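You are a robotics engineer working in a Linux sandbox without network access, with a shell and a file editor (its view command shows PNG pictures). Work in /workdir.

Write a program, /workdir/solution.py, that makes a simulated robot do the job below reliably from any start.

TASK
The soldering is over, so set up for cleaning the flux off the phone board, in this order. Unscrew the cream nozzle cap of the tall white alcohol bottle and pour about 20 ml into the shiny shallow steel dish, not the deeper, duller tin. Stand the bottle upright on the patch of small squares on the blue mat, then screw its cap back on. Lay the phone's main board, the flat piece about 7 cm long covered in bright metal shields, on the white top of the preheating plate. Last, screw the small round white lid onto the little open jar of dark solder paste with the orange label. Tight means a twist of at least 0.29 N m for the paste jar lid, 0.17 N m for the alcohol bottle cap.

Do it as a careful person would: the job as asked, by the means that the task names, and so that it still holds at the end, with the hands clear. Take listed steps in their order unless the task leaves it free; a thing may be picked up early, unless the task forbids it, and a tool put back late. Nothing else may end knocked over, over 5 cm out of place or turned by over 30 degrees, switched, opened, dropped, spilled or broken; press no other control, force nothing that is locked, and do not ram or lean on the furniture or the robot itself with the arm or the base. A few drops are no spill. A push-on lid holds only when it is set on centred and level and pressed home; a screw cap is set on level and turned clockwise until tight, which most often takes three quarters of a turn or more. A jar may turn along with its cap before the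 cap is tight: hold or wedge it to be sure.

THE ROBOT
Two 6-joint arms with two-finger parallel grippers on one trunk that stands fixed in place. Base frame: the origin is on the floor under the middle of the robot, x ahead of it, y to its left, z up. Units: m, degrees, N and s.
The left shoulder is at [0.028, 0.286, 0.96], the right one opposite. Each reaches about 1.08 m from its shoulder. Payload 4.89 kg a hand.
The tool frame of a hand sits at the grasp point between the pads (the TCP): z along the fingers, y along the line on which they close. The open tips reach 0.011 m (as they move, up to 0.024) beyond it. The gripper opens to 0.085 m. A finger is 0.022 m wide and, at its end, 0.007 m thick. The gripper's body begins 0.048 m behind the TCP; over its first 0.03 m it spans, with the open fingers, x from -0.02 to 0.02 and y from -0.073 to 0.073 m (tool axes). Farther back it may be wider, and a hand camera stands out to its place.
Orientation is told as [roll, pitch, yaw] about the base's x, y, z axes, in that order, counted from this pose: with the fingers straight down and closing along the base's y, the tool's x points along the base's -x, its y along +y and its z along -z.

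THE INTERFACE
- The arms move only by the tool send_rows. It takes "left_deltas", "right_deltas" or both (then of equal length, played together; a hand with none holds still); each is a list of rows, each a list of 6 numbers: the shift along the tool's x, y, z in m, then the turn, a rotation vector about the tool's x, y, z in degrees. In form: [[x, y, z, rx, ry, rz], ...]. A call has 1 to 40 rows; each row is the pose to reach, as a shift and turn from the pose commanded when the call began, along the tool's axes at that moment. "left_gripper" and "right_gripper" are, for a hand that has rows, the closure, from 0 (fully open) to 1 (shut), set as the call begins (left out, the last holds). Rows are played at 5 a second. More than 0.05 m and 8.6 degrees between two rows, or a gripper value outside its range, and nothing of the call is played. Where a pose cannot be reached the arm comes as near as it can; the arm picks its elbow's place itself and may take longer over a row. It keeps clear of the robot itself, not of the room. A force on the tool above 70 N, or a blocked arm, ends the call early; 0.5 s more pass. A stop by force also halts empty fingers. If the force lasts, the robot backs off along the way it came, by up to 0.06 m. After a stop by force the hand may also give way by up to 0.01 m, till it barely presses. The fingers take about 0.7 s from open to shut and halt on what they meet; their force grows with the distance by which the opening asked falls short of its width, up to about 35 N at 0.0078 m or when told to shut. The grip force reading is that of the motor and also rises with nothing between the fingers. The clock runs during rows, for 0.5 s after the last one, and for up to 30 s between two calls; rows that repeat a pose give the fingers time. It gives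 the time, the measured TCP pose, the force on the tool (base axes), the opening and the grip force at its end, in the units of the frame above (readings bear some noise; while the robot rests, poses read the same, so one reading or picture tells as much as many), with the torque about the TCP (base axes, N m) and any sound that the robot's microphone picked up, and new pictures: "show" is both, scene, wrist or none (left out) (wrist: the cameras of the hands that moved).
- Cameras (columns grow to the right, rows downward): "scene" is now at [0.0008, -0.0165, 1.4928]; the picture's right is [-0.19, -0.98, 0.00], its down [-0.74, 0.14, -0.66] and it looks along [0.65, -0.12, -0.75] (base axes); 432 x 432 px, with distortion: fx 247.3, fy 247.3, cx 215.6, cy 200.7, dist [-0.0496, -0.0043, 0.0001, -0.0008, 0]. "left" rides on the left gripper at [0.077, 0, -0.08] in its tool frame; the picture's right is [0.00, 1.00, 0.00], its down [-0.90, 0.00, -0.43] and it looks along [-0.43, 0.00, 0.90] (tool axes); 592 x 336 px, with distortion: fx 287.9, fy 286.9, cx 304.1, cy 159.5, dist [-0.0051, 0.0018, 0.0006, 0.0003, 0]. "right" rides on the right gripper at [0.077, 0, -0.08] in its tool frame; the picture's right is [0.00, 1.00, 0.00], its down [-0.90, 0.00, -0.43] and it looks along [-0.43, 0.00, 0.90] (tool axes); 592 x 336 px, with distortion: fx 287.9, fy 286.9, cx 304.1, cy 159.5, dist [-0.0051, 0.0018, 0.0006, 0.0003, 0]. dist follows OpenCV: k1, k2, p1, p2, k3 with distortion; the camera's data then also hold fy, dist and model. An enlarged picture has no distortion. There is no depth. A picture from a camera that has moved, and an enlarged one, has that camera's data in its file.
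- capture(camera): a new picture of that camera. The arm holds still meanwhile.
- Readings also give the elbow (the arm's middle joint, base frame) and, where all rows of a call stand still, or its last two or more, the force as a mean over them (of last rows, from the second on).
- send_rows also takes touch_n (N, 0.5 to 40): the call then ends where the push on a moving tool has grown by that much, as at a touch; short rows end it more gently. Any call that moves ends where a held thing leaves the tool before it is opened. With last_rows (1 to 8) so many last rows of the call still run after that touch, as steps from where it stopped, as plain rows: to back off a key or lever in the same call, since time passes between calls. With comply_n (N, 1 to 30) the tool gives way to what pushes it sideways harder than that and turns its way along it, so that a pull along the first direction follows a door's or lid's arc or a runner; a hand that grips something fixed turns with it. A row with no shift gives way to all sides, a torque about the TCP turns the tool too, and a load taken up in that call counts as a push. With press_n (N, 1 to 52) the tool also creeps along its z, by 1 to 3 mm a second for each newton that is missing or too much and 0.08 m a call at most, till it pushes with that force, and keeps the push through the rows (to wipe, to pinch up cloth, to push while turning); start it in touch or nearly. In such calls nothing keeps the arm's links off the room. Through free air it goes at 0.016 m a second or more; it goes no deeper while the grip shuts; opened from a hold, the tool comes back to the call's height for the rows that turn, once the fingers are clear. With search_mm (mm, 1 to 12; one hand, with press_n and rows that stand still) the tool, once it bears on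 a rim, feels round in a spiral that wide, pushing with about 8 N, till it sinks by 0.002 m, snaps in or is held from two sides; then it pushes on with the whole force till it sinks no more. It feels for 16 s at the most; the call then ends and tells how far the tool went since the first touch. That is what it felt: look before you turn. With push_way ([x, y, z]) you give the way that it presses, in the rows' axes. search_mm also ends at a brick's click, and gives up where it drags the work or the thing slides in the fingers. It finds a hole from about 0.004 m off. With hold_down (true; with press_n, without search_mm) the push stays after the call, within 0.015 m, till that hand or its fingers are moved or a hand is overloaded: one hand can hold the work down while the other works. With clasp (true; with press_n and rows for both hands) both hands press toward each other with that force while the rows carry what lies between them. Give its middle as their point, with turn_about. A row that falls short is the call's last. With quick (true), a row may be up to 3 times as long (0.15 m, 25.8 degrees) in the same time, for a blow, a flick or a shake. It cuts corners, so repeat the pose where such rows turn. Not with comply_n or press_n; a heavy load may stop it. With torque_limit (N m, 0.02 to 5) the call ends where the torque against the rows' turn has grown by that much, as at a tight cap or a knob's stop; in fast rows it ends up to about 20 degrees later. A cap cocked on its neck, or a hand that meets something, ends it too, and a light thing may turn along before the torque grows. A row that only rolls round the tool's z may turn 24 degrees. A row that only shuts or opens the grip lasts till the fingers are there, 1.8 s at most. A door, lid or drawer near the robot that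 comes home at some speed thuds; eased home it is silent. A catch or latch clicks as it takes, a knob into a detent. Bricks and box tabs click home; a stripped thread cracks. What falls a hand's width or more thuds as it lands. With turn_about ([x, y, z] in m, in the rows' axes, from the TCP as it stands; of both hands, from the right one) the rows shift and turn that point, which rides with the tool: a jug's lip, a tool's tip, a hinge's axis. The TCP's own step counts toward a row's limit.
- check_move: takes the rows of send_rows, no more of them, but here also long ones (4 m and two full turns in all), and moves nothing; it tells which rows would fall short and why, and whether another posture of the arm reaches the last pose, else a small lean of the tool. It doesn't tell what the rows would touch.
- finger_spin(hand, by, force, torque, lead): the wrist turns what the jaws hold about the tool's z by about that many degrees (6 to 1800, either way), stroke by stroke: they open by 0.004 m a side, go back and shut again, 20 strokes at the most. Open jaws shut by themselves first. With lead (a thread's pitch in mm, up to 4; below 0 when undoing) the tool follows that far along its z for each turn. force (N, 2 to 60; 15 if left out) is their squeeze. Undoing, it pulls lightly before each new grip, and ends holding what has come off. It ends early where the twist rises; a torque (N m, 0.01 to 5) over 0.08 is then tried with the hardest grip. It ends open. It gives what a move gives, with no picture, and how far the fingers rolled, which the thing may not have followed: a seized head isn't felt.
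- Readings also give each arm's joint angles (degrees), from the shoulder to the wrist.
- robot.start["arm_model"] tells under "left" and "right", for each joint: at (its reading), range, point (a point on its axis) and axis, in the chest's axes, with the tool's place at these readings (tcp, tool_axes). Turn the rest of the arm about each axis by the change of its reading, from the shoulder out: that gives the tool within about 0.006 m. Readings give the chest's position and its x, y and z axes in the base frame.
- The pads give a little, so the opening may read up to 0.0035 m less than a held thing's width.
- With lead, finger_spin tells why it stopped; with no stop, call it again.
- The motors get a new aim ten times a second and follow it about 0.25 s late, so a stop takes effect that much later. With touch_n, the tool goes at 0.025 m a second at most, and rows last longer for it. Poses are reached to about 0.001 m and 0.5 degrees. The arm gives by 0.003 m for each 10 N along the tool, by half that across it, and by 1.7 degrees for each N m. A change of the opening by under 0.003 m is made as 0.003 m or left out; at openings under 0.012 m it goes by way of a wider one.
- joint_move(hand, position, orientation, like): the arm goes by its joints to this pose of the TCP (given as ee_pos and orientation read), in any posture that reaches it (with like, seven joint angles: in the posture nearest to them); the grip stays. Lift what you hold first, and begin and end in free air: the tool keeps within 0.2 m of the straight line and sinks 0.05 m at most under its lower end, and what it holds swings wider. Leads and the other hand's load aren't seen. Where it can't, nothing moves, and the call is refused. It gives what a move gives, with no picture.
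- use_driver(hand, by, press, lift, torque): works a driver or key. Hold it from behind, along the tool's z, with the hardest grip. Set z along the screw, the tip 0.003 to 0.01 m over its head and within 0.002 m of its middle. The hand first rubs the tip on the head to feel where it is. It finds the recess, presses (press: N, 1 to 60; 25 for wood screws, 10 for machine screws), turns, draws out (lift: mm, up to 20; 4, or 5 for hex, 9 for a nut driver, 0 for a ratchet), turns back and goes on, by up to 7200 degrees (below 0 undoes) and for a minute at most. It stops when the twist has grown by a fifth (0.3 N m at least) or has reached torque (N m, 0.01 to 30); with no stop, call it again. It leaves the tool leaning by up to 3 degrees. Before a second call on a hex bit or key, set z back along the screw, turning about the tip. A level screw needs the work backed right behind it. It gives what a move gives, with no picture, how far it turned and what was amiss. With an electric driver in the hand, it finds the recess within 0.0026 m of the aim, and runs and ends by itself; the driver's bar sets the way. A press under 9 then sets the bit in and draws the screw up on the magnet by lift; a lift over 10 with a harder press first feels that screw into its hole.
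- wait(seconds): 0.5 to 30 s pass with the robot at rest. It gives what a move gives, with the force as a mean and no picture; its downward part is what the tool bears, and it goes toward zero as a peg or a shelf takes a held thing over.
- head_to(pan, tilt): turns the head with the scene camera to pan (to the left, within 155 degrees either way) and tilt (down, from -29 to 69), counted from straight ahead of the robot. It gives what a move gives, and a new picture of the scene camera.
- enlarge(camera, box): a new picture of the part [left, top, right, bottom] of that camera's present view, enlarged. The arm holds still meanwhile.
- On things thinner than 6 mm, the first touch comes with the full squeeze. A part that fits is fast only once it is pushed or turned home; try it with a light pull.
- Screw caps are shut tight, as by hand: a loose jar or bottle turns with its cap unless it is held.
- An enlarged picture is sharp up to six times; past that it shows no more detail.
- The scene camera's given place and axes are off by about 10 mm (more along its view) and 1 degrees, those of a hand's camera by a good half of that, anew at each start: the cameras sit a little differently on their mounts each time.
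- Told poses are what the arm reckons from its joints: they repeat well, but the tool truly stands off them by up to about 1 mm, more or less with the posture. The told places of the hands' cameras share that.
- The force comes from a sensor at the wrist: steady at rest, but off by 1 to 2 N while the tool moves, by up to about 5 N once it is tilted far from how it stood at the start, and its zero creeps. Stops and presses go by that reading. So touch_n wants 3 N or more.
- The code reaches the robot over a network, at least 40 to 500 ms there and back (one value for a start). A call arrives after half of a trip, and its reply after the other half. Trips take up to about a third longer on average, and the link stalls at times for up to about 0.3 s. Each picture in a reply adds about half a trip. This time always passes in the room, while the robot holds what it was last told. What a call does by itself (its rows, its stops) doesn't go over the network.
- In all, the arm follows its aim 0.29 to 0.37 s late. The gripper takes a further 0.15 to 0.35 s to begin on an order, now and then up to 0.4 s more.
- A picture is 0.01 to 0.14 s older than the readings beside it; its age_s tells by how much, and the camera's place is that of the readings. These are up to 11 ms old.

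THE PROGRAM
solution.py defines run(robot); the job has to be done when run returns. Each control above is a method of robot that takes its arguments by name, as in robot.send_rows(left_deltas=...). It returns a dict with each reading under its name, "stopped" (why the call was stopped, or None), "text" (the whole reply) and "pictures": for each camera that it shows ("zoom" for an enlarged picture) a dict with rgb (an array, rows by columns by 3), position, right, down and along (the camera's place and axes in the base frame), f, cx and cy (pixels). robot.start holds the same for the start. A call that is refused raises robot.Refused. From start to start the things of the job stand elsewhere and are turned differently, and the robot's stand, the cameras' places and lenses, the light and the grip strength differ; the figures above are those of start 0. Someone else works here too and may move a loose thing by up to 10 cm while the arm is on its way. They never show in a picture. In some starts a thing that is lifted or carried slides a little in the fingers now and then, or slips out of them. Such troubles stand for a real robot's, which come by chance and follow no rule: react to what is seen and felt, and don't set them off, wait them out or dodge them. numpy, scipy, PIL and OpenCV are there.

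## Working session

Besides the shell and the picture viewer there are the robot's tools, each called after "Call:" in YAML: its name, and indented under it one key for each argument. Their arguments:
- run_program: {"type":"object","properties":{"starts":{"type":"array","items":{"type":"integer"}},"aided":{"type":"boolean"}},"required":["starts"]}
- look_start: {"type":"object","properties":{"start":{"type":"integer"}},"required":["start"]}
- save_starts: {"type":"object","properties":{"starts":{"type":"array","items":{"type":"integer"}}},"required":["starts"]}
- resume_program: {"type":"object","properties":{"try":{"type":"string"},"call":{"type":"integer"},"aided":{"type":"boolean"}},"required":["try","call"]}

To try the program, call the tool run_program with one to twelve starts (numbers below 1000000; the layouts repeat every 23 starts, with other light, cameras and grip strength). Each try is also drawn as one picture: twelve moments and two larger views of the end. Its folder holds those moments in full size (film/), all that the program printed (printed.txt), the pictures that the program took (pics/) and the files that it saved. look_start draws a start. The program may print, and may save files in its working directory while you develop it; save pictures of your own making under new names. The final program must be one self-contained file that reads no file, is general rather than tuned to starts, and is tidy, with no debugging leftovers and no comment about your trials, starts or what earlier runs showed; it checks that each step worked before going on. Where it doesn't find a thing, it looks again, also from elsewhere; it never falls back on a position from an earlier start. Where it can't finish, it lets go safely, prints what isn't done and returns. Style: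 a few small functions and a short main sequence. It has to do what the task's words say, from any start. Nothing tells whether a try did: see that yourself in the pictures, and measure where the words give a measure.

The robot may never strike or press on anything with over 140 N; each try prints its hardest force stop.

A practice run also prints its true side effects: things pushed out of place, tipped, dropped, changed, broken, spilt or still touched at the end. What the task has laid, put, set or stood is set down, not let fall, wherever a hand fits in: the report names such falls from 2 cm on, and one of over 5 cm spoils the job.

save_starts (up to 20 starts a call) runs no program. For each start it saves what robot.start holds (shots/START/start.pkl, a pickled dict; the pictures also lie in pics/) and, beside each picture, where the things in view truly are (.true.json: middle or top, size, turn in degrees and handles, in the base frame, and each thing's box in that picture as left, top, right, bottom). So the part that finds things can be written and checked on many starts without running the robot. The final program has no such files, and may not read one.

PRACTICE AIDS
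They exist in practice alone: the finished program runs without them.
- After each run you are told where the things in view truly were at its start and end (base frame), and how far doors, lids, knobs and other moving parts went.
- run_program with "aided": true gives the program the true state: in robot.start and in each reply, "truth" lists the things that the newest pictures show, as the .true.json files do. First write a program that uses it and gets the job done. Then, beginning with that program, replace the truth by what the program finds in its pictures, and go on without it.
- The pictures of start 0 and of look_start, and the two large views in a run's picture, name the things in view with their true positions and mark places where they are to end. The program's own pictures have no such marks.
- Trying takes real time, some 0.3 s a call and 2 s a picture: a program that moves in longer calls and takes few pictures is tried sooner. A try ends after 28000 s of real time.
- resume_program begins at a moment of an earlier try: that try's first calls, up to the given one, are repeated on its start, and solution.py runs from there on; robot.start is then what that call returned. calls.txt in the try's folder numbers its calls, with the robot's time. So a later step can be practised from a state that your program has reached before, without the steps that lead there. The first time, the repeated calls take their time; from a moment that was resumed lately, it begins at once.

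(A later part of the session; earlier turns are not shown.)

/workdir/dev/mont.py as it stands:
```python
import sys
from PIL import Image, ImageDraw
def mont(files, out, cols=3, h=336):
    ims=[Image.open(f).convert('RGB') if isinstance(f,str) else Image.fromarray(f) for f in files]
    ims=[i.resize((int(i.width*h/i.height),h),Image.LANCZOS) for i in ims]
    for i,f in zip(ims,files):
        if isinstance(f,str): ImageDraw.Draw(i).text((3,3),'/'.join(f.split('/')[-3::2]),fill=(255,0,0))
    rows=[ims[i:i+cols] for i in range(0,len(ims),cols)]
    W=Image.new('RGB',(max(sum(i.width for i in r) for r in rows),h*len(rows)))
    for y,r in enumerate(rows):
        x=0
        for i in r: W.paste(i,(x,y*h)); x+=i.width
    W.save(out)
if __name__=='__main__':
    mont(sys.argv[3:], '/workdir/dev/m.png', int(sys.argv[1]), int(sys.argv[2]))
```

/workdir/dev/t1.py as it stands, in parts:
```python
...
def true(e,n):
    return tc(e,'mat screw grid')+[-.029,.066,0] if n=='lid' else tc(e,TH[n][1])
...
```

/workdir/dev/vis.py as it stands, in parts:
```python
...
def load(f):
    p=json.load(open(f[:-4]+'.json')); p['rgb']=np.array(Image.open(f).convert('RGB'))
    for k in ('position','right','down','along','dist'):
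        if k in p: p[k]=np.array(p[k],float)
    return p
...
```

```bash
cd /workdir && cat dev/sol.py
```

```text
"""Sets a repair bench up for cleaning the flux off a phone board.

Units are metres and degrees, in the base frame. A hand's attitude is its bearing (the way its
camera side faces, and its fingers when they are not upright) and its dip (of the fingers below
level). Things are found by fitting their outlines to the pictures of the hand cameras.
"""
import itertools
from collections import namedtuple

import cv2
import numpy as np
from scipy.spatial.transform import Rotation

X, Y, Z = np.eye(3)
TABLE, MAT, PLATE = 0.750, 0.753, 0.829
CRUISE = 0.95
DOWN, SIDEWAYS = 90, 24
BOTTLE_WIDTH, CAP_WIDTH, BOARD_WIDTH, LID_WIDTH, JAR_WIDTH = 0.038, 0.0245, 0.0385, 0.0355, 0.033
MOUTH_HEIGHT = 0.106
DOSE, ML_PER_METRE, ML_PER_DEGREE = 20, 3420, 3.5


class Trouble(Exception):
    """A step did not work."""


class Slipped(Trouble):
    """The fingers do not hold what they should."""


def check(condition, complaint):
    if not condition:
        raise Trouble(complaint)


# ---------------------------------------------------------------- geometry

def at(place, z):
    return np.array([place[0], place[1], z])


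def apart(a, b):
    return np.hypot(*(a[:2] - b[:2]))


def heading(bearing):
    angle = np.radians(bearing)
    return np.stack([np.cos(angle), np.sin(angle), 0 * angle], -1)


def bearing_of(way):
    return np.degrees(np.arctan2(way[1], way[0]))


def tool_axes(orientation):
    return Rotation.from_euler('xyz', orientation, degrees=True).as_matrix() * [-1, 1, -1]


def hand_axes(bearing, dip):
    return tool_axes([0, 90 - dip, bearing - 180])


# ---------------------------------------------------------------- seeing

CAMERA_PLACE = np.array([0.077, 0, -0.08])
CAMERA_AXES = np.array([[0, 1, 0], [-0.9026, 0, -0.4305], [-0.4305, 0, 0.9026]])
LIGHT, RED, BLUE = np.array([[1 / 3, 1 / 3, 1 / 3], [1, -1, 0], [0, -1, 1]])
ROUND = heading(np.arange(0, 360, 10))


class View:
    """A hand camera's picture, read at points of the room."""

    def __init__(self, picture, tool, mount=np.zeros(6), white=200):
        self.picture, self.tool = picture, tool
        axes = tool[1] @ Rotation.from_rotvec(-mount[3:]).as_matrix()
        self.eye = tool[0] + axes @ (CAMERA_PLACE - mount[:3])
        self.axes = CAMERA_AXES @ axes.T
        self.rgb = cv2.GaussianBlur(np.float32(picture['rgb'] / white), (0, 0), 0.8)

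    def pixel_size(self, point):
        return np.linalg.norm(point - self.eye) / self.picture['f']

    def pixels(self, points):
        lens = self.picture
        seen = (points - self.eye) @ self.axes.T
        x, y = (np.clip(seen[..., i] / np.maximum(seen[..., 2], 1e-3), -2, 2) for i in (0, 1))
        k1, k2, p1, p2, _ = lens.get('dist', np.zeros(5))
        r2 = x * x + y * y
        scale = 1 + r2 * (k1 + r2 * k2) + 2 * (p1 * y + p2 * x)
        return (lens['f'] * (x * scale + p2 * r2) + lens['cx'],
                lens.get('fy', lens['f']) * (y * scale + p1 * r2) + lens['cy'])

    def colour(self, points):
        u, v = (np.float32(a).reshape(-1, points.shape[-2]) for a in self.pixels(points))
        return cv2.remap(self.rgb, u, v, cv2.INTER_LINEAR, borderValue=[np.nan] * 3).reshape(points.shape)

    def step(self, points, outward):
        """The colour inside an outline less the colour outside it."""
        return np.nan_to_num(self.colour(points - outward) - self.colour(points + outward))

    def shade(self, points):
        """Mean lightness, redness and blueness of each set of points."""
        rgb = self.colour(points).mean(1)
        light = rgb @ LIGHT
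        return light, rgb @ RED / (light + 0.03), rgb @ BLUE / (light + 0.03)

    def ring(self, places, radius, top, bottom=None):
        """The outline of an upright cylinder, or a level circle, over each place."""
        centres = places[:, None, :3]
        far = ((centres - self.eye) * ROUND).sum(-1, keepdims=True) > -radius
        return centres + radius * ROUND + np.where(far, top, top if bottom is None else bottom) * Z


def soft(x, scale):
    return x / np.hypot(x, scale)


def ramp(x, zero, one):
    return np.nan_to_num(np.clip((x - zero) / (one - zero), 0, 1))


def polygon(corners, places, spacing):
    """Points and outward normals along clockwise corners (mm), laid at each [x, y, z, turn]."""
    sides = [(np.array(a), np.subtract(b, a)) for a, b in zip(corners, corners[1:])]
    marks = np.array([(a + t * d, [-d[1], d[0]] / np.hypot(*d)) for a, d in sides
                      for t in np.linspace(0, 1, int(np.hypot(*d) / spacing) + 2)[1:-1]])
    turned = marks @ np.stack([heading(places[:, 3]), heading(places[:, 3] + 90)], 1)[:, None]
    return places[:, None, :3] + turned[:, :, 0] / 1000, turned[:, :, 1]


def like_bottle(view, places, gap):
    """The cream collar of the nozzle cap."""
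    edge = soft(-view.step(view.ring(places, 0.0122, 0.108, 0.095), gap * ROUND) @ BLUE, 0.04).mean(1)
    light, red, blue = view.shade(view.ring(places, 0.007, 0.106, 0.100))
    return edge * ramp(light, 0.3, 0.45) * ramp(-blue, 0.015, 0.04) * ramp(np.abs(red), 0.09, 0.05)


def like_mouth(view, places, gap):
    """The thin bright rim of the open bottle."""
    inner, rim, outer = (view.colour(view.ring(places, 0.009 + side * max(gap, 0.001), MOUTH_HEIGHT)) @ LIGHT
                         for side in (-1, 0, 1))
    return np.nan_to_num(soft(rim - inner, 0.05) + soft(rim - outer, 0.05)).mean(1) / 2


def like_dish(view, places, gap):
    """A wide, low rim round a steel-blue floor."""
    rim = view.ring(places, 0.0352, 0.028)
    across, along = (np.abs(view.step(rim, gap * way) @ LIGHT) for way in (ROUND, np.cross(Z, ROUND)))
    _, red, blue = view.shade(view.ring(places, 0.014, 0.017))
    return soft(across - along, 0.08).mean(1) * ramp(-red, 0.005, 0.025) * ramp(blue - red, 0.3, 0.2)


def like_jar(view, places, gap):
    """Dark paste inside a white rim."""
    paste, rim = (view.colour(view.ring(places, r, 0.031)) for r in (0.0137 - gap, 0.0137 + min(gap, 0.001)))
    light, _, _ = view.shade(view.ring(places, 0.008, 0.031))
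    return soft(np.nan_to_num(rim - paste) @ X, 0.25).mean(1) * ramp(light, 0.5, 0.3)


def like_lid(view, places, gap):
    """A white disc on the blue mat."""
    edge = soft(view.step(view.ring(places, 0.0177, 0.007, 0), gap * ROUND) @ RED, 0.15).mean(1)
    light, red, _ = view.shade(view.ring(places, 0.009, 0.0075))
    return edge * ramp(light, 0.5, 0.7) * ramp(np.abs(red), 0.15, 0.08)


def like_board(view, places, gap):
    """The dark edge of the board, with its three tabs."""
    corners = [(-19.5, -22), (-19.5, 30.7), (7.5, 30.7), (7.5, 27), (20, 26), (19.7, 19), (7.5, 19), (7.5, 10.5),
               (20, 10), (19.4, -6.5), (7.5, -6.5), (7.5, -25), (14, -26.5), (14, -30.7), (-18, -30.7)]
    points, outward = polygon(corners, places, 5.5)
    return soft(-view.step(points + 0.001 * Z, gap * outward) @ Z, 0.15).mean(1)


def like_patch(view, places, gap):
    """The end of the blue mat that bears the patch of small squares."""
    points, outward = polygon([(147, 60), (147, -60), (-143, -60), (-143, 60)], places, 15)
    return soft(-view.step(points, gap * outward) @ RED, 0.1).mean(1)


def like_plate(view, places, gap):
    """The white top of the preheating plate."""
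    points, outward = polygon([(-58, -98), (-58, 98), (58, 98), (58, -98), (-58, -98)], places, 15)
    light, _, _ = view.shade(view.ring(places, 0.045, 0))
    return soft(view.step(points, gap * outward) @ LIGHT, 0.05).mean(1) * ramp(light, 0.6, 0.8)


Kind = namedtuple('Kind', 'like level enough turns', defaults=[(0,)])
KINDS = {
    'patch': Kind(like_patch, MAT, 0.4),
    'lid': Kind(like_lid, MAT, 0.48),
    'jar': Kind(like_jar, MAT, 0.55),
    'bottle': Kind(like_bottle, TABLE, 0.5),
    'mouth': Kind(like_mouth, TABLE, 0.45),
    'dish': Kind(like_dish, TABLE, 0.5),
    'board': Kind(like_board, TABLE, 0.53, range(0, 360, 15)),
    'plate': Kind(like_plate, PLATE, 0.55),
}


def climb(score, guess, basis, steps):
    """Improves a guess on ever finer grids along the rows of basis."""
    grid = np.array(list(itertools.product(range(-3, 4), repeat=len(basis)))) @ basis
    for step in steps:
        tries = guess + grid * step
        scores = score(tries, step)
        guess = tries[np.argmax(scores)]
    return guess, scores.max()


def search(kind, views, centre, span):
    """The [x, y, z, turn] within span of centre where the two best views agree most, and how well."""
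    def score(places, step):
        parts = np.array_split(places, len(places) // 4000 + 1)
        each = [np.concatenate([kind.like(view, part, max(step, 0.0005, 1.2 * view.pixel_size(centre)))
                                for part in parts]) for view in views]
        return np.sort(each, 0)[-2:].mean(0)

    spacing = min(0.004, span / 5)
    shifts = np.arange(-span, span, spacing)
    places = np.array(list(itertools.product(shifts, shifts, [0], kind.turns))) + np.r_[centre, 0]
    scores = score(places, 0.75 * spacing)
    basis = np.diag([1, 1, 0, 2000])[[0, 1, 3] if len(kind.turns) > 1 else [0, 1]]
    found = []
    for _ in range(4):
        guess = places[np.argmax(scores)]
        scores[np.linalg.norm((places - guess) * [1, 1, 0, 0.0003], axis=1) < 2.5 * spacing] = -1
        found.append(climb(score, guess, basis, spacing * np.array([0.38, 0.18, 0.08, 0.03])))
    return max(found, key=lambda result: result[1])


def fit_mount(views):
    """How the camera sits on its mount (shift and turn), from the outline of the open fingers."""
    edges = [([10, 43.5, 9.3], [10, 48.5, 9.3], [0.8, 0, 0.6]), ([11, 49.3, 3], [11, 49.3, 7], Y),
             ([-4, 42.5, 11], [5, 42.5, 11], -Y), ([-10.5, 42.5, -12], [-10.5, 42.5, 3], -Y)]
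    points = np.concatenate([np.linspace(a, b, 6) / 1000 for a, b, _ in edges])
    normals = np.repeat([normal for _, _, normal in edges], 6, axis=0)
    points, normals = (np.concatenate([a, a * [1, -1, 1]]) for a in (points, normals))
    tcp, axes = views[0].tool
    brightest = View(dict(views[0].picture, rgb=np.max([view.picture['rgb'] for view in views], 0)), (tcp, axes))

    def score(mounts, step):
        moved = points + mounts[:, None, :3] + np.cross(mounts[:, None, 3:], points)
        return soft(-brightest.step(tcp + moved @ axes.T, max(step, 0.0005) * normals @ axes.T) @ LIGHT, 0.2).mean(1)

    basis = np.array([[0.8, 0, 0.6, 0, 0, 0], [0, 1, 0, 0, 0, 0], [-1.2, 0, 1.6, 0, 0, 0], [0, 0, 0, -3, 0, 4]])
    return climb(score, np.zeros(6), basis, 0.004 * 0.7 ** np.arange(12))[0]


def fit_white(views):
    """The colour in which a camera shows the white bench."""
    rgb = np.concatenate([view.picture['rgb'][::4, ::4].reshape(-1, 3) for view in views]) + 1.0
    grey = rgb[(rgb.max(1) < 245) & (rgb.max(1) < 1.25 * rgb.min(1))]
    white = grey[grey[:, 1] > np.percentile(grey[:, 1], 70)]
    return np.median(white[:, 1]) * np.median(white / white[:, 1:2], 0)


def liquid_level(view, dish):
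    """The height up to which the alcohol tints the far wall of the dish."""
    heights = np.arange(0.005, 0.024, 0.0001)[:, None, None]
    wall = heading(bearing_of(dish - view.eye) + np.r_[-45:-10, 10:45])
    _, red, blue = view.shade(dish + wall * (0.0318 + 0.085 * heights) + heights * Z)
    fall = np.convolve(blue - red, np.repeat([-1, 0, 1], [12, 1, 12]), 'valid')
    return heights.ravel()[12 + np.argmax(fall)]


# ---------------------------------------------------------------- moving

class Link:
    """The robot, with its latest readings and the pose that each hand was last told."""

    def __init__(self, robot):
        self.robot, self.readings = robot, dict(robot.start)
        self.told = {hand: self.pose(hand) for hand in ('left', 'right')}

    def pose(self, hand):
        return np.array(self.readings[f'{hand}_ee_pos']), tool_axes(self.readings[f'{hand}_orientation'])

    def arrived(self, hand):
        shift, turn = (np.linalg.norm(told - read) for told, read in zip(self.told[hand], self.pose(hand)))
        return shift < 0.006 and turn < 0.08

    def call(self, control, **arguments):
        reply = getattr(self.robot, control)(**arguments)
        self.readings.update(reply)
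        return reply

    def play(self, hand, poses, **options):
        """Plays poses as rows; true if a touch or a twist that was asked for ended them."""
        origin, axes = self.told[hand]
        rows = [np.r_[axes.T @ (place - origin), Rotation.from_matrix(axes.T @ turned).as_rotvec(degrees=True)].tolist()
                for place, turned in poses]
        stopped = self.call('send_rows', **{f'{hand}_deltas': rows}, **options)['stopped']
        if not stopped:
            self.told[hand] = poses[-1]
            if not self.arrived(hand):
                self.call('wait', seconds=1)
            check(self.arrived(hand), f'the {hand} arm fell short')
            return False
        # A stop leaves both hands wherever their loads have bent them to, so the idle one is sent back.
        idle = 'left' if hand == 'right' else 'right'
        kept, self.told = self.told[idle], {hand: self.pose(hand), idle: self.pose(idle)}
        if 'left the tool' in stopped:
            raise Slipped(stopped)
        check('as much as' in stopped or 'torque grew' in stopped, stopped)
        self.play(idle, [kept])
        return True


class Arm:
    """One arm with its gripper and camera."""

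    def __init__(self, link, hand):
        self.link, self.hand = link, hand
        self.side = 1 if hand == 'left' else -1
        self.mount, self.white = np.zeros(6), 200

    def read(self, name):
        return np.array(self.link.readings[f'{self.hand}_{name}'])

    @property
    def place(self):
        return self.link.told[self.hand][0]

    @property
    def bearing(self):
        lowest = -25 if self.hand == 'left' else 5
        return (bearing_of(self.link.told[self.hand][1][:, 1]) + 90 - lowest) % 360 + lowest

    @property
    def dip(self):
        up, _, along = self.link.told[self.hand][1][2]
        return np.degrees(np.arctan2(-along, up))

    def side_bearing(self, place):
        """The bearing at which the arm reaches a place from the side with its wrist high and straight."""
        way = place[:2] - [0.06, 0.42 * self.side]
        swing = np.degrees(np.arccos(min(1, 0.355 / np.hypot(*way))))
        return bearing_of(way) - swing + 360 if self.hand == 'left' else bearing_of(way) + swing - 15

    def follow(self, poses, **options):
        return self.link.play(self.hand, poses, **options)

    def move(self, place=None, bearing=None, dip=None, pace=0.04, swing=7, **options):
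        """Goes straight, by at most pace and swing a row; what is left out stays as it is."""
        start = np.r_[self.place, self.bearing, self.dip]
        end = np.r_[self.place if place is None else place, self.bearing if bearing is None else bearing,
                    self.dip if dip is None else dip]
        rows = int(max(np.linalg.norm((end - start)[:3]) / pace, np.linalg.norm((end - start)[3:]) / swing)) + 1
< truncated lines 352-355 >
... lift_to(self, z, pace=0.02):
        if z > self.place[2] + 0.001:
            self.move(at(self.place, z), pace=pace)

    def travel(self, place, bearing=None, dip=None, pace=0.04):
        """Goes up, across and down."""
        self.lift_to(place[2])
        self.move(at(place, self.place[2]), bearing, dip, pace)
        self.move(place, pace=0.025)

    def touch_down(self, expected):
        """Lowers the hand till it bears; gives how far above the expected height that is."""
        if not self.move(at(self.place, expected + 0.01), pace=0.005, touch_n=5):
            self.move(at(self.place, expected - 0.012), pace=0.001, touch_n=4)
        return self.place[2] - expected

    def park(self):
        self.lift_to(CRUISE)
        self.move([0.52, 0.38 * self.side, 1.04], 180, DOWN)

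    def grip(self, width):
        self.follow([self.link.told[self.hand]], **{f'{self.hand}_gripper': 1 - width / 0.085})

    def holds(self):
        return self.read('grip_width') > 0.005 and self.read('finger_force') > 1

    def check_hold(self, width):
        if not self.holds() or abs(self.read('grip_width') - width) > 0.003:
            raise Slipped(f'the {self.hand} hand has no proper hold')

    def grasp(self, width, squeeze=0.012):
        self.grip(width - squeeze)
        self.check_hold(width)

    def look(self, box=None):
        """A view from the hand's camera, of an enlarged part if a box is given."""
        if box is None:
            picture = self.link.call('capture', camera=self.hand)['pictures'][self.hand]
        else:
            picture = self.link.call('enlarge', camera=self.hand, box=box)['pictures']['zoom']
        return View(picture, self.link.pose(self.hand), self.mount, self.white)

    def look_from(self, place, bearing=None, dip=None):
        self.move(place, bearing, dip)
        self.move()
        return self.look()


# ---------------------------------------------------------------- finding things

class Bench:
    """The two arms, and where each thing was last seen."""

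    def __init__(self, robot):
        link = Link(robot)
        self.left, self.right = Arm(link, 'left'), Arm(link, 'right')
        self.places, self.turns = {}, {}

    def ground(self, place):
        """The place set down on the mat or on the bare bench, whichever is under it."""
        x, y, _ = place - self.places['patch']
        return at(place, MAT if abs(x) < 0.145 and y > -0.06 else TABLE)

    def spot(self, name, views, centre, span, ease=1):
        """Notes the thing's place if the views show it near centre."""
        kind = KINDS[name]
        found, score = search(kind, views, centre, span)
        if score < ease * kind.enough:
            return False
        self.places[name], self.turns[name] = found[:3], found[3]
        return True

    def survey(self, arm, names):
        """Calibrates an arm's camera and finds the things on its half of the bench."""
        views = []
        stations = [(0.5, 0.2, 90), (0.52, 0.18, 70), (0.5, 0.02, 70), (0.52, 0, 90), (0.62, 0.04, 110), (0.64, 0.16, 110)]
        for bearing in (180, 140, 220):
            views += [arm.look_from([x, y * arm.side, 1.04], bearing, dip) for x, y, dip in stations]
            arm.mount, arm.white = fit_mount(views), fit_white(views)
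            views = [View(view.picture, view.tool, arm.mount, arm.white) for view in views]
            names = [name for name in names if not self.spot(
                name, views, np.array([0.8 if name == 'plate' else 0.55, 0.11 * arm.side, KINDS[name].level]), 0.2)]
            if not names:
                break
        arm.park()
        check(not names, f'not found: {", ".join(names)}')

    def find(self, arm, name):
        """Finds a thing again from where the hand is, else from several places higher up."""
        last, here = self.places[name], arm.place
        views = [arm.look()]
        if not (self.spot(name, views, last, 0.012) or self.spot(name, views, last, 0.13)):
            arm.lift_to(CRUISE)
            views = [arm.look_from(at(here, 1.02) + 0.06 * heading(way)) for way in range(0, 360, 90)]
            check(self.spot(name, views, last, 0.2), f'the {name} is not to be seen')
        self.places[name] = self.ground(self.places[name])
        return self.places[name]

    def approach(self, arm, name, bearing, dip, stations):
        """Brings the hand to a thing by stations (back, up), following it if it has been moved."""
        def station(back, up):
            return self.places[name] - back * heading(bearing()) + up * Z

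        def arrives(back, up):
            bumped = arm.move(station(back, up), bearing(), pace=0.01, touch_n=10)
            return not bumped and self.spot(name, [arm.look()], self.places[name], 0.008, ease=0.7)

        for _ in range(5):
            expected = self.places[name]
            arm.travel(station(*stations[0]), bearing(), dip)
            if apart(self.find(arm, name), expected) > 0.015:
                continue
            if all(arrives(*stop) for stop in stations[1:]):
                arm.move(station(*stations[-1]), bearing())
                return self.places[name]
        raise Trouble(f'the hand could not get to the {name}')


# ---------------------------------------------------------------- threads

def unscrew(arm, width, middle):
    """Turns a cap off stroke by stroke, till a light pull lifts it."""
    for _ in range(10):
        arm.grasp(width)
        arm.move(arm.place + 0.0007 * Z, middle + 45, swing=6)
        seat = arm.place
        if not arm.move(seat + 0.008 * Z, pace=0.001, touch_n=4):
            arm.lift_to(CRUISE)
            return arm.check_hold(width)
        arm.move(seat)
        arm.grip(width + 0.009)
        arm.move(bearing=middle - 45)
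    raise Trouble('the cap does not come off')


def regrip(arm, width, bearing):
    arm.move(at(arm.place, arm.read('ee_pos')[2]))
    arm.grip(width + 0.009)
    arm.move(bearing=bearing)
    arm.grasp(width)


def screw(arm, width, first, last, twist, strokes):
    """Turns a cap down in strokes from one bearing to another; true once it resists with that twist."""
    slack = arm.read('torque')[2]
    for stroke in range(strokes):
        if stroke:
            regrip(arm, width, first)
        for _ in range(4):
            start, top = arm.bearing, at(arm.place, arm.read('ee_pos')[2] - 0.002)
            helix = [(top - (start - bearing) * 1e-5 * Z, hand_axes(bearing, DOWN))
                     for bearing in np.linspace(start, last, int(abs(start - last) / 5) + 2)]
            stopped = arm.follow(helix, torque_limit=float(max(twist + slack - arm.read('torque')[2], 0.08)))
            if arm.read('torque')[2] - slack > twist:
                return True
            if not stopped:
                break
    return False


# ---------------------------------------------------------------- the job

def open_bottle(bench):
    left, right = bench.left, bench.right
    right.grip(0.065)
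    bench.approach(right, 'bottle', lambda: right.side_bearing(bench.places['bottle']), SIDEWAYS,
                   [(0.1, 0.17), (0.07, 0.09), (0.008, 0.056)])
    right.grasp(BOTTLE_WIDTH)
    left.grip(CAP_WIDTH + 0.012)
    bottle = bench.approach(left, 'bottle', lambda: right.bearing - 45, DOWN, [(0, 0.22), (0, 0.165), (0, 0.12)])
    unscrew(left, CAP_WIDTH, right.bearing)
    left.move(at(bottle + 0.12 * heading(right.bearing), 0.97))
    check(bench.spot('mouth', [right.look()], bottle, 0.006), 'the bottle does not look open')
    bench.arm_offset = bottle - bench.places['mouth']


def pouring_pose(dish, bearing, tilt):
    """The hand's pose that tips the bottle by tilt with its lip over the dish and its body clear of the rim."""
    lip_in_hand = hand_axes(0, SIDEWAYS).T @ [0.017, 0, MOUTH_HEIGHT - 0.056]
    rise = max(MOUTH_HEIGHT * np.cos(np.radians(tilt)), 0) + 0.0105 * np.sin(np.radians(tilt))
    axes = hand_axes(bearing, SIDEWAYS + tilt)
    return dish - 0.008 * heading(bearing) + (0.045 + rise) * Z - axes @ lip_in_hand, axes


def tip_bottle(arm, dish, tilt, rest=0):
    now = arm.dip - SIDEWAYS
    poses = [pouring_pose(dish, arm.bearing, step) for step in np.linspace(now, tilt, int(abs(tilt - now) / 6) + 3)[1:]]
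    arm.follow(poses + poses[-1:] * rest)


def line_up(bench):
    """Brings the bottle over the dish and the left camera beside it; gives the dish's box in that camera."""
    left, right = bench.left, bench.right
    for _ in range(4):
        dish = bench.places['dish']
        bearing = left.side_bearing(dish + 0.2 * Y)
        left.travel(at(dish - 0.21 * heading(bearing), 0.97), bearing, SIDEWAYS)
        right.travel(pouring_pose(dish, right.side_bearing(dish), 0)[0], right.side_bearing(dish), pace=0.025)
        left.move(at(left.place, 0.835), pace=0.025)
        tip_bottle(right, dish, 40)
        if apart(bench.find(left, 'dish'), dish) < 0.01 and left.place[2] < 0.9:
            u, v = left.look().pixels(dish + 0.02 * Z + 0.045 * np.r_[ROUND + 0.25 * Z, ROUND])
            return [int(u.min()), max(int(v.min()), 0), int(u.max()), int(v.max())]
        tip_bottle(right, dish, 0)
    raise Trouble('the bottle could not be brought over the dish')


def pour(bench):
    """Tips the bottle in ever smaller steps till the level in the dish has risen by the dose."""
    left, right = bench.left, bench.right
    first_level, poured = None, 0
    for _ in range(3):
        box = line_up(bench)
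        dish, tilt = bench.places['dish'], 50
        while tilt < 112 and bench.spot('dish', [view := left.look(box)], dish, 0.008, ease=0.7):
            level = liquid_level(view, bench.places['dish'])
            first_level = first_level or level
            poured = (level - first_level) * ML_PER_METRE
            if poured > DOSE - 1:
                break
            tilt += np.clip((DOSE - poured) / ML_PER_DEGREE, 0.5, 3)
            tip_bottle(right, dish, tilt, rest=8)
        tip_bottle(right, dish, 0)
        if poured > DOSE - 1 or tilt >= 112:
            break
    check(poured > 0.8 * DOSE, f'only about {poured:.0f} ml went into the dish')


def stand_bottle(bench):
    left, right = bench.left, bench.right
    patch = bench.places['patch']
    left.lift_to(CRUISE)
    for _ in range(3):
        left.look_from(at(patch + 0.16 * Y, 0.98), 90, DOWN)
        others = [bench.find(left, name) for name in ('jar', 'lid')]
        left.park()
        spots = [patch + [x, -0.018, 0] for x in np.linspace(-0.058, 0.058, 21)]
        spot = max(spots, key=lambda s: min(0.11, *(apart(s, other) for other in others)) - 0.05 * apart(s, patch))
        bearing = right.side_bearing(spot)
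        grip = spot - 0.008 * heading(bearing) + 0.056 * Z
        right.travel(grip + 0.045 * Z, bearing, pace=0.025)
        if abs(right.touch_down(grip[2])) < 0.011:
            right.grip(BOTTLE_WIDTH + 0.008)
            right.move(grip)
            right.grasp(BOTTLE_WIDTH)
            return check(bench.spot('mouth', [right.look()], spot, 0.01), 'the bottle does not look upright')
        right.lift_to(grip[2] + 0.045)
    raise Trouble('there is no room on the patch')


def cap_bottle(bench):
    left, right = bench.left, bench.right
    bottle = bench.places['bottle'] = bench.places['mouth'] + bench.arm_offset
    left.travel(bottle + 0.15 * Z, right.bearing + 45, DOWN)
    left.check_hold(CAP_WIDTH)
    left.look(), right.look()
    check(abs(left.touch_down(bottle[2] + 0.12)) < 0.006, 'the cap does not go over the neck')
    check(screw(left, CAP_WIDTH, right.bearing + 45, right.bearing - 45, 0.33, 8), 'the cap does not get tight')
    left.grip(0.04)
    left.park()
    right.grip(0.065)
    right.move(right.place - 0.07 * heading(right.bearing) + 0.035 * Z, pace=0.015)
    check(bench.spot('bottle', [right.look()], bottle, 0.008), 'the bottle does not stand with its cap on')
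    right.lift_to(CRUISE)


def lay_board(bench):
    right = bench.right
    plate = bench.places['plate']
    right.grip(0.048)
    board = bench.approach(right, 'board', lambda: (bench.turns['board'] - 20) % 180 + 110, DOWN,
                           [(0, 0.19), (0, 0.075), (0, 0.032)])
    check(abs(right.touch_down(board[2] + 0.021)) < 0.004, 'the fingers do not reach the bench')
    right.move(right.place + 0.0002 * Z)
    right.grasp(BOARD_WIDTH, squeeze=0.0017)
    right.lift_to(right.place[2] + 0.018, pace=0.006)
    right.check_hold(BOARD_WIDTH)
    right.travel(plate + 0.046 * Z, 180, pace=0.03)
    right.check_hold(BOARD_WIDTH)
    check(abs(right.touch_down(plate[2] + 0.022)) < 0.01, 'the plate is not under the board')
    right.grip(0.055)
    right.lift_to(0.92)
    check(bench.spot('board', [right.look_from(at(plate, 0.96))], plate, 0.02, ease=0.7), 'the board is not on the plate')
    right.park()


def close_jar(bench):
    left, right = bench.left, bench.right
    bottle = bench.places['bottle']

    def away(name):
        return np.clip((bearing_of(bench.places[name] - bottle) + 30) % 360 - 30, 30, 270)

    left.grip(0.048)
    bench.approach(left, 'lid', lambda: away('lid'), DOWN, [(0, 0.19), (0, 0.07), (0, 0.0242)])
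    left.grasp(LID_WIDTH, squeeze=0.003)
    jar = bench.approach(left, 'jar', lambda: away('jar') + 22, DOWN, [(0.035, 0.072), (0.02, 0.07)])
    left.check_hold(LID_WIDTH)
    left.move(at(jar, left.place[2]), pace=0.01)
    check(abs(left.touch_down(jar[2] + 0.051)) < 0.006, 'the lid does not go onto the jar')
    first = left.bearing
    left.grasp(LID_WIDTH)
    screw(left, LID_WIDTH, first, first - 44, 0.3, 3)
    rest, turn = left.read('ee_pos'), left.bearing
    across = heading(right.side_bearing(jar) + 90)
    gap = (jar - bottle) @ across
    meeting = rest + 0.04 * Z + across * np.sign(gap) * max(0.11 - abs(gap), 0)
    bearing = right.side_bearing(meeting)
    left.lift_to(meeting[2], pace=0.008)
    left.move(meeting, pace=0.02)
    left.move(bearing=bearing + 40)
    right.grip(0.055)
    right.travel(at(meeting - 0.08 * heading(bearing), 0.825), bearing, 22)
    right.look()
    right.move(meeting - 0.011 * heading(bearing) - 0.043 * Z, pace=0.012)
    right.grasp(JAR_WIDTH)
    check(screw(left, LID_WIDTH, bearing + 40, bearing - 40, 0.48, 8), 'the lid does not get tight')
    regrip(left, LID_WIDTH, bearing + 40)
    right.grip(0.055)
    right.move(at(meeting - 0.08 * heading(bearing), 0.83), pace=0.015)
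    right.look()
    right.park()
    left.move(bearing=turn)
    left.move(at(rest, left.place[2]), pace=0.02)
    check(abs(left.touch_down(rest[2])) < 0.008, 'the jar does not come down on the mat')
    left.grip(0.05)
    left.park()


def look_round(bench):
    bench.left.park()
    bench.right.park()
    bench.survey(bench.left, ['patch', 'lid', 'jar'])
    bench.survey(bench.right, ['bottle', 'dish', 'board', 'plate'])


def run(robot):
    bench = Bench(robot)
    steps = [look_round, open_bottle, pour, stand_bottle, cap_bottle, lay_board, close_jar]
    for step in steps:
        step(bench)
```

```bash
cd /workdir/dev && cat harness.py mk.sh ed.py L.py x2.py; ls /workdir /workdir/dev
```

```text
# ======== development harness (not part of the solution)
import pickle as _pk, sys as _sys, time as _time, traceback as _tb
_run, _search, _level, _mount, _white = run, search, liquid_level, fit_mount, fit_white
_LOG = []
def _where():
    f, names = _sys._getframe(2), []
    while f:
        if f.f_globals is globals() and not f.f_code.co_name.startswith(('_', '<')) and f.f_code.co_name not in ('call', 'run', 'follow'): names.append(f'{f.f_code.co_name}:{f.f_lineno}')
        f = f.f_back
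    return names[::-1]
class _Proxy:
    n = 0
    def __init__(s, robot): s.r = robot; s.start = robot.start; s.Refused = robot.Refused
    def __getattr__(s, name):
        def _call(**k):
            rep = getattr(s.r, name)(**k); _Proxy.n += 1
            for p in (rep.get('pictures') or {}).values(): p['n'] = _Proxy.n
            _LOG.append(dict(kind='call', n=_Proxy.n, name=name, where=_where(), args={a: (v[-1], len(v)) if a.endswith('deltas') else v for a, v in k.items()},
                             extra=[l for l in rep['text'].split('\n') if not l.startswith(('left_', 'right_', 'chest', 'head', 't:', 'truth'))],
                             **{a: v for a, v in rep.items() if a not in ('pictures', 'text')}))
            return rep
        return _call
def search(kind, views, centre, span):
    t = _time.process_time(); found, score = _search(kind, views, centre, span)
    _LOG.append(dict(kind='search', n=_Proxy.n, name=kind.like.__name__[5:], where=_where(), views=[(v.picture.get('n'), v.tool) for v in views], centre=centre, span=span, found=found, score=score, cpu=_time.process_time() - t))
    return found, score
def _logged(kind, f):
    def _g(*a):
        v = f(*a); _LOG.append(dict(kind=kind, n=_Proxy.n, value=v)); return v
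    return _g
liquid_level, fit_mount, fit_white = _logged('level', _level), _logged('mount', _mount), _logged('white', _white)
def run(robot):
    try: _run(_Proxy(robot))
    except Exception as e:
        print('EXC', repr(e)[:150], [f'{f.name}:{f.lineno}' for f in _tb.extract_tb(e.__traceback__)][2:])
        _LOG.append(dict(kind='exc', n=_Proxy.n, value=_tb.format_exc()))
    _pk.dump(_LOG, open('log.pkl', 'wb'))
#!/bin/bash
cd /workdir/dev; cat sol.py harness.py "$@" > /workdir/solution.py; python -c "import sys; sys.path.insert(0,'/workdir'); import solution"
def sub(*pairs, f='/workdir/dev/sol.py'):
    s=open(f).read()
    for a,b in zip(pairs[::2],pairs[1::2]):
        assert s.count(a)==1,(s.count(a),a); s=s.replace(a,b)
    open(f,'w').write(s)
def between(a,b,new,f='/workdir/dev/sol.py'):
    s=open(f).read(); assert s.count(a)==1,(s.count(a),a); i=s.index(a); j=s.index(b,i+1) if b else len(s); open(f,'w').write(s[:i]+new+s[j:])
import pickle, glob, re, sys, numpy as np, json, cv2
from PIL import Image
from mont import mont
import sol
from sol import *
np.set_printoptions(precision=1, suppress=True, linewidth=220)
NAME=dict(patch='mat screw grid',lid='paste jar lid',jar='solder paste jar',bottle='alcohol bottle',mouth='alcohol bottle',dish='steel dipping dish',board='phone main board',plate='preheating plate top',cap='alcohol bottle cap')
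class Run:
    def __init__(s,d):
        s.d=d.rstrip('/'); s.id=s.d.split('/')[-1]; s.L=pickle.load(open(s.d+'/log.pkl','rb')); s.calls={e['n']:e for e in s.L if e['kind']=='call'}
        T={}; R={}
        for e in s.L:
            if e['kind']=='call':
                e['fresh']={t['name']:t for t in e.get('truth') or []}; T={**T,**e['fresh']}; R={**R,**{k:v for k,v in e.items() if k.startswith(('left_','right_')) or k=='t'}}
            e['T']=T; e['R']=R
        s.cal={}
        for e in s.L:
            if e['kind']=='mount': h=s.calls[e['n']]['args'].get('camera'); m=e['value']
            if e['kind']=='white': s.cal[h]=m,e['value']
    def pic(s,n):
        f=sorted(glob.glob(f'{s.d}/pics/*.png'),key=lambda f:int(f.split('/')[-1].split('_')[0]))[3+[k for k,e in s.calls.items() if e['name'] in('capture','enlarge')].index(n)]; p=json.load(open(f[:-4]+'.json')); p['rgb']=np.array(Image.open(f).convert('RGB')); p['file']=f; return p
    def pose(s,n,h): R=s.calls[n]['R']; return np.array(R[h+'_ee_pos']),tool_axes(R[h+'_orientation'])
    def view(s,n): h=s.calls[n]['args']['camera']; return View(s.pic(n),s.pose(n,h),*s.cal[h])
    def of(s,kind,where='',name=None): return [e for e in s.L if e['kind']==kind and where in ' '.join(e.get('where',[])) and name in (None,e.get('name'))]
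def tc(e,n):
    t=e['T'].get(NAME.get(n,n)); return np.full(3,np.nan) if t is None else np.array(t.get('centre',t.get('top')))
def runs(*pats): return [Run(d) for p in pats for d in sorted(glob.glob(f'/workdir/runs/{p}' if 'start' in p else f'/workdir/runs/{p}_*'),key=lambda d:(d.split('_')[0],int(d.split('start')[1]))) if glob.glob(d+'/log.pkl')]
def over(v,*P,k=2,box=None,g=.8):
    im=cv2.resize(np.uint8((v.picture['rgb']/255.)**g*255),None,fx=k,fy=k,interpolation=cv2.INTER_CUBIC)
    for Q,c in zip(P,[(255,0,0),(0,255,0),(255,255,0)]):
        for u,w in zip(*v.pixels(Q.reshape(-1,3))): cv2.circle(im,(int(u*k+k/2),int(w*k+k/2)),1,c,-1)
    return im if box is None else im[box[1]*k:box[3]*k,box[0]*k:box[2]*k]
def line(e):
    if e['kind']=='search': return f"{e['n']} ? {e['name']} span {e['span']} err {(e['found'][:2]-tc(e,e['name'])[:2])*1000} turn {e['found'][3]:.0f} score {e['score']:.2f} cpu {e['cpu']:.1f}"
    if e['kind']!='call': return f"{e['n']} {e['kind']} {e['value']*1000 if e['kind'] in('mount','level') else e['value']}"
    a=e['args']; h='left' if 'left_deltas' in a else 'right' if 'right_deltas' in a else a.get('camera',a.get('hand','left')); R=e['R']
    o={k:round(v,2) for k,v in a.items() if isinstance(v,(int,float))}
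    return f"{e['n']} t{R['t']:.0f} {e['where'][0]} {e['where'][-1].split(':')[0]} {h[0]} {np.array(R[h+'_ee_pos'])*1000} {np.array(R[h+'_orientation'])} F{np.array(R[h+'_force'])} Tz {R[h+'_torque'][2]} w{R[h+'_grip_width']*1000:.1f}/{R[h+'_finger_force']} {o or ''} {(e.get('stopped') or '')[:22]}"
def short(t):
    for a,b in [('touch_n','tn'),('_gripper',''),('stopped in row','STOP'),(' play',''),("'",''),('[ ','['),(' ]',']')]: t=t.replace(a,b)
    return re.sub(' +',' ',t)
if __name__=='__main__':
    for r in runs(sys.argv[1]):
        print(r.id)
        if sys.argv[2]=='s':
            for e in r.L:
                if e['kind'] not in('call','exc'): print(line(e))
        else:
            a,b=map(int,sys.argv[2:4])
            if a<0: a,b=len(r.calls)+a,9999
            for e in r.L:
                if a<=e['n']<=b and e['kind']!='exc':
                    print(short(line(e)))
                    for n in sys.argv[4:]:
                        t=e.get('fresh',{}).get(NAME[n])
                        if t and e['name']!='send_rows': print('      ',n,np.array(t['centre'])*1000,t.get('yaw'),t.get('tilt'))
def rock(arm, dip, floor):
    start = arm.dip; s = -1 if start + dip < 180 else 1
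    corner = np.array([0.011 * s, 0, 0.0227]); pivot = at(arm.place + hand_axes(arm.bearing, start) @ corner, floor)
    arm.follow([(pivot - A @ corner, A) for A in (hand_axes(arm.bearing, d) for d in np.linspace(start, dip, int(abs(dip - start) / 5) + 2))])
def _run(robot):
    bench = Bench(robot); right = bench.right
    bench.left.park(); right.park(); bench.survey(right, ['board']); bench.places['patch'] = np.array([0, 1., 0]); out = []
    combos = [(p, a, q) for p in ((55,), (45,), (115, 90, 55)) for a in (0.0371, 0.0378) for q in (0.0338, 0.029)]
    np.random.default_rng(int(right.read('ee_pos')[0]*1e4)).shuffle(combos)
    st = lambda: f"{right.read('grip_width')*1000:.1f}/{right.read('finger_force'):.0f} "
    for i, (pat, a, q) in enumerate(combos):
        right.grip(0.048)
        board = bench.approach(right, 'board', lambda: (bench.turns['board'] + 30) % 180 + 60, DOWN, [(0, 0.19), (0, 0.06), (0, 0.032)][1*(i > 0):])
        right.touch_down(board[2] + 0.021); z0 = right.place[2]; res = ''; floor = z0 - 0.0214
        try:
            right.grip(a); res += st()
            for d in pat: rock(right, d, floor)
            res += st(); right.grip(q); res += st(); low = right.place
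            right.move(low + 0.012 * Z, pace=0.006)
            p, b = right.place, right.bearing
            right.move(p, b + 20); right.move(p, b); right.link.call('wait', seconds=4); res += st(); right.look()
            t = [t for t in right.link.readings['truth'] if t['name'] == 'phone main board'][0]; P, A = right.link.pose('right')
            res += f"{((A.T @ (t['centre'] - P))[[0, 2]]*1000).round().astype(int)} {t['tilt']}"
            right.move(low + 0.001 * Z, pace=0.004); res += ' OK' if right.holds() else ' no'
        except Slipped: res += 'SLIP'
        out.append((pat, a, q, res)); right.grip(0.048); right.move(at(right.place, 0.81), dip=DOWN)
        _LOG.append(dict(kind='out', n=_Proxy.n, value=sorted(out)))
/workdir:
dev
pics
runs
shots
solution.py
start0

/workdir/dev:
L.py
d1.py
d2.py
d3.py
data.py
det.py
ed.py
harness.py
kin.py
lg.py
m.png
m2.png
mk.sh
mont.py
p1.py
p10.py
p2.py
p3.py
p4.py
p5.py
p6.py
p7.py
p8.py
p9.py
plib.py
see.py
sol.py
t1.py
t2.py
t3.py
t4.py
t5.py
t6.py
truth.py
vis.py
x1.py
x2.py
```

```bash
cd /workdir/dev && cat x1.py; python - <<'E'
import json,glob
for f in sorted(glob.glob('/workdir/shots/0/pics/*.true.json')):
    T=json.load(open(f))
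    T=T if isinstance(T,list) else T.get('things',T)
    for t in T:
        if 'board' in t['name'] or 'plate' in t['name']: print(f[-22:],t)
print([t['name'] for t in T])
E
grep -l -i board p*.py; sed -n 345,358p sol.py; ls ../runs | wc -l; nproc
```

```text
def _run(robot):
    bench = Bench(robot); right = bench.right
    look_round(bench); out = []
    combos = [(d, a) for d in (0.0003, 0.0008, 0.0013) for a in (0.0364, 0.0371, 0.0378, 0.0385)]
    np.random.default_rng(int(right.read('ee_pos')[0]*1e4)).shuffle(combos)
    for i, (d, a) in enumerate(combos):
        right.grip(0.048)
        board = bench.approach(right, 'board', lambda: (bench.turns['board'] - 20) % 180 + 110, DOWN, [(0, 0.19), (0, 0.075), (0, 0.032)][2*(i > 0):])
        right.touch_down(board[2] + 0.021); z0 = right.place[2]; res = ''
        try:
            right.move(right.place + d * Z); right.grip(a); res += f"z{(right.read('ee_pos')[2]-z0)*1000:.1f} w{right.read('grip_width')*1000:.1f}/{right.read('finger_force')}"
            right.lift_to(right.place[2] + 0.012, pace=0.006); res += f" {right.read('finger_force')}"
            p, b = right.place, right.bearing
            right.move(p + [0.0, 0, 0.004], b + 20); right.move(p, b); right.link.call('wait', seconds=3); res += f" {right.read('finger_force')}"
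            right.move(at(p, z0 + 0.0015), pace=0.004); res += ' OK' if right.holds() else ' no'
        except Slipped: res += ' SLIP'
        out.append((d, a, res)); right.grip(0.048)
    _LOG.append(dict(kind='out', n=_Proxy.n, value=sorted(out)))
ics/000_left.true.json {'name': 'phone main board', 'centre': [0.57, -0.258, 0.751], 'size': [0.04, 0.062, 0.003], 'yaw': -22.0, 'tilt': 0, 'foot_top_z': [0.75, 0.753], 'box': [-12, 65, 9, 100]}
ics/000_left.true.json {'name': 'preheating plate top', 'top': [0.805, -0.16, 0.829], 'size': [0.196, 0.116], 'yaw': -90.0}
cs/000_right.true.json {'name': 'phone main board', 'centre': [0.57, -0.258, 0.751], 'size': [0.04, 0.062, 0.003], 'yaw': -22.0, 'tilt': 0, 'foot_top_z': [0.75, 0.753], 'box': [411, 19, 475, 73]}
cs/000_right.true.json {'name': 'preheating plate top', 'top': [0.805, -0.16, 0.829], 'size': [0.196, 0.116], 'yaw': -90.0}
cs/000_scene.true.json {'name': 'phone main board', 'centre': [0.57, -0.258, 0.751], 'size': [0.04, 0.062, 0.003], 'yaw': -22.0, 'tilt': 0, 'foot_top_z': [0.75, 0.753], 'box': [245, 201, 262, 210]}
cs/000_scene.true.json {'name': 'preheating plate top', 'top': [0.805, -0.16, 0.829], 'size': [0.196, 0.116], 'yaw': -90.0}
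['alcohol bottle', 'steel dipping dish', 'mat screw grid', 'phone main board', 'preheating plate top', 'solder paste jar', 'scrap shield', 'scrap tin', 'phone battery', 'opened phone', 'paste jar lid', 'marker pen', 'scrap shield', 'marker pen cap', 'scrap shield', 'purple screwdriver']
p4.py
p7.py
p8.py
p9.py
    def move(self, place=None, bearing=None, dip=None, pace=0.04, swing=7, **options):
        """Goes straight, by at most pace and swing a row; what is left out stays as it is."""
        start = np.r_[self.place, self.bearing, self.dip]
        end = np.r_[self.place if place is None else place, self.bearing if bearing is None else bearing,
                    self.dip if dip is None else dip]
        rows = int(max(np.linalg.norm((end - start)[:3]) / pace, np.linalg.norm((end - start)[3:]) / swing)) + 1
        poses = [(pose[:3], hand_axes(*pose[3:])) for pose in np.linspace(start, end, rows + 1)[1:]]
        return any(self.follow(poses[first:first + 40], **options) for first in range(0, rows, 40))

    def lift_to(self, z, pace=0.02):
        if z > self.place[2] + 0.001:
            self.move(at(self.place, z), pace=pace)

    def travel(self, place, bearing=None, dip=None, pace=0.04):
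46
2
```

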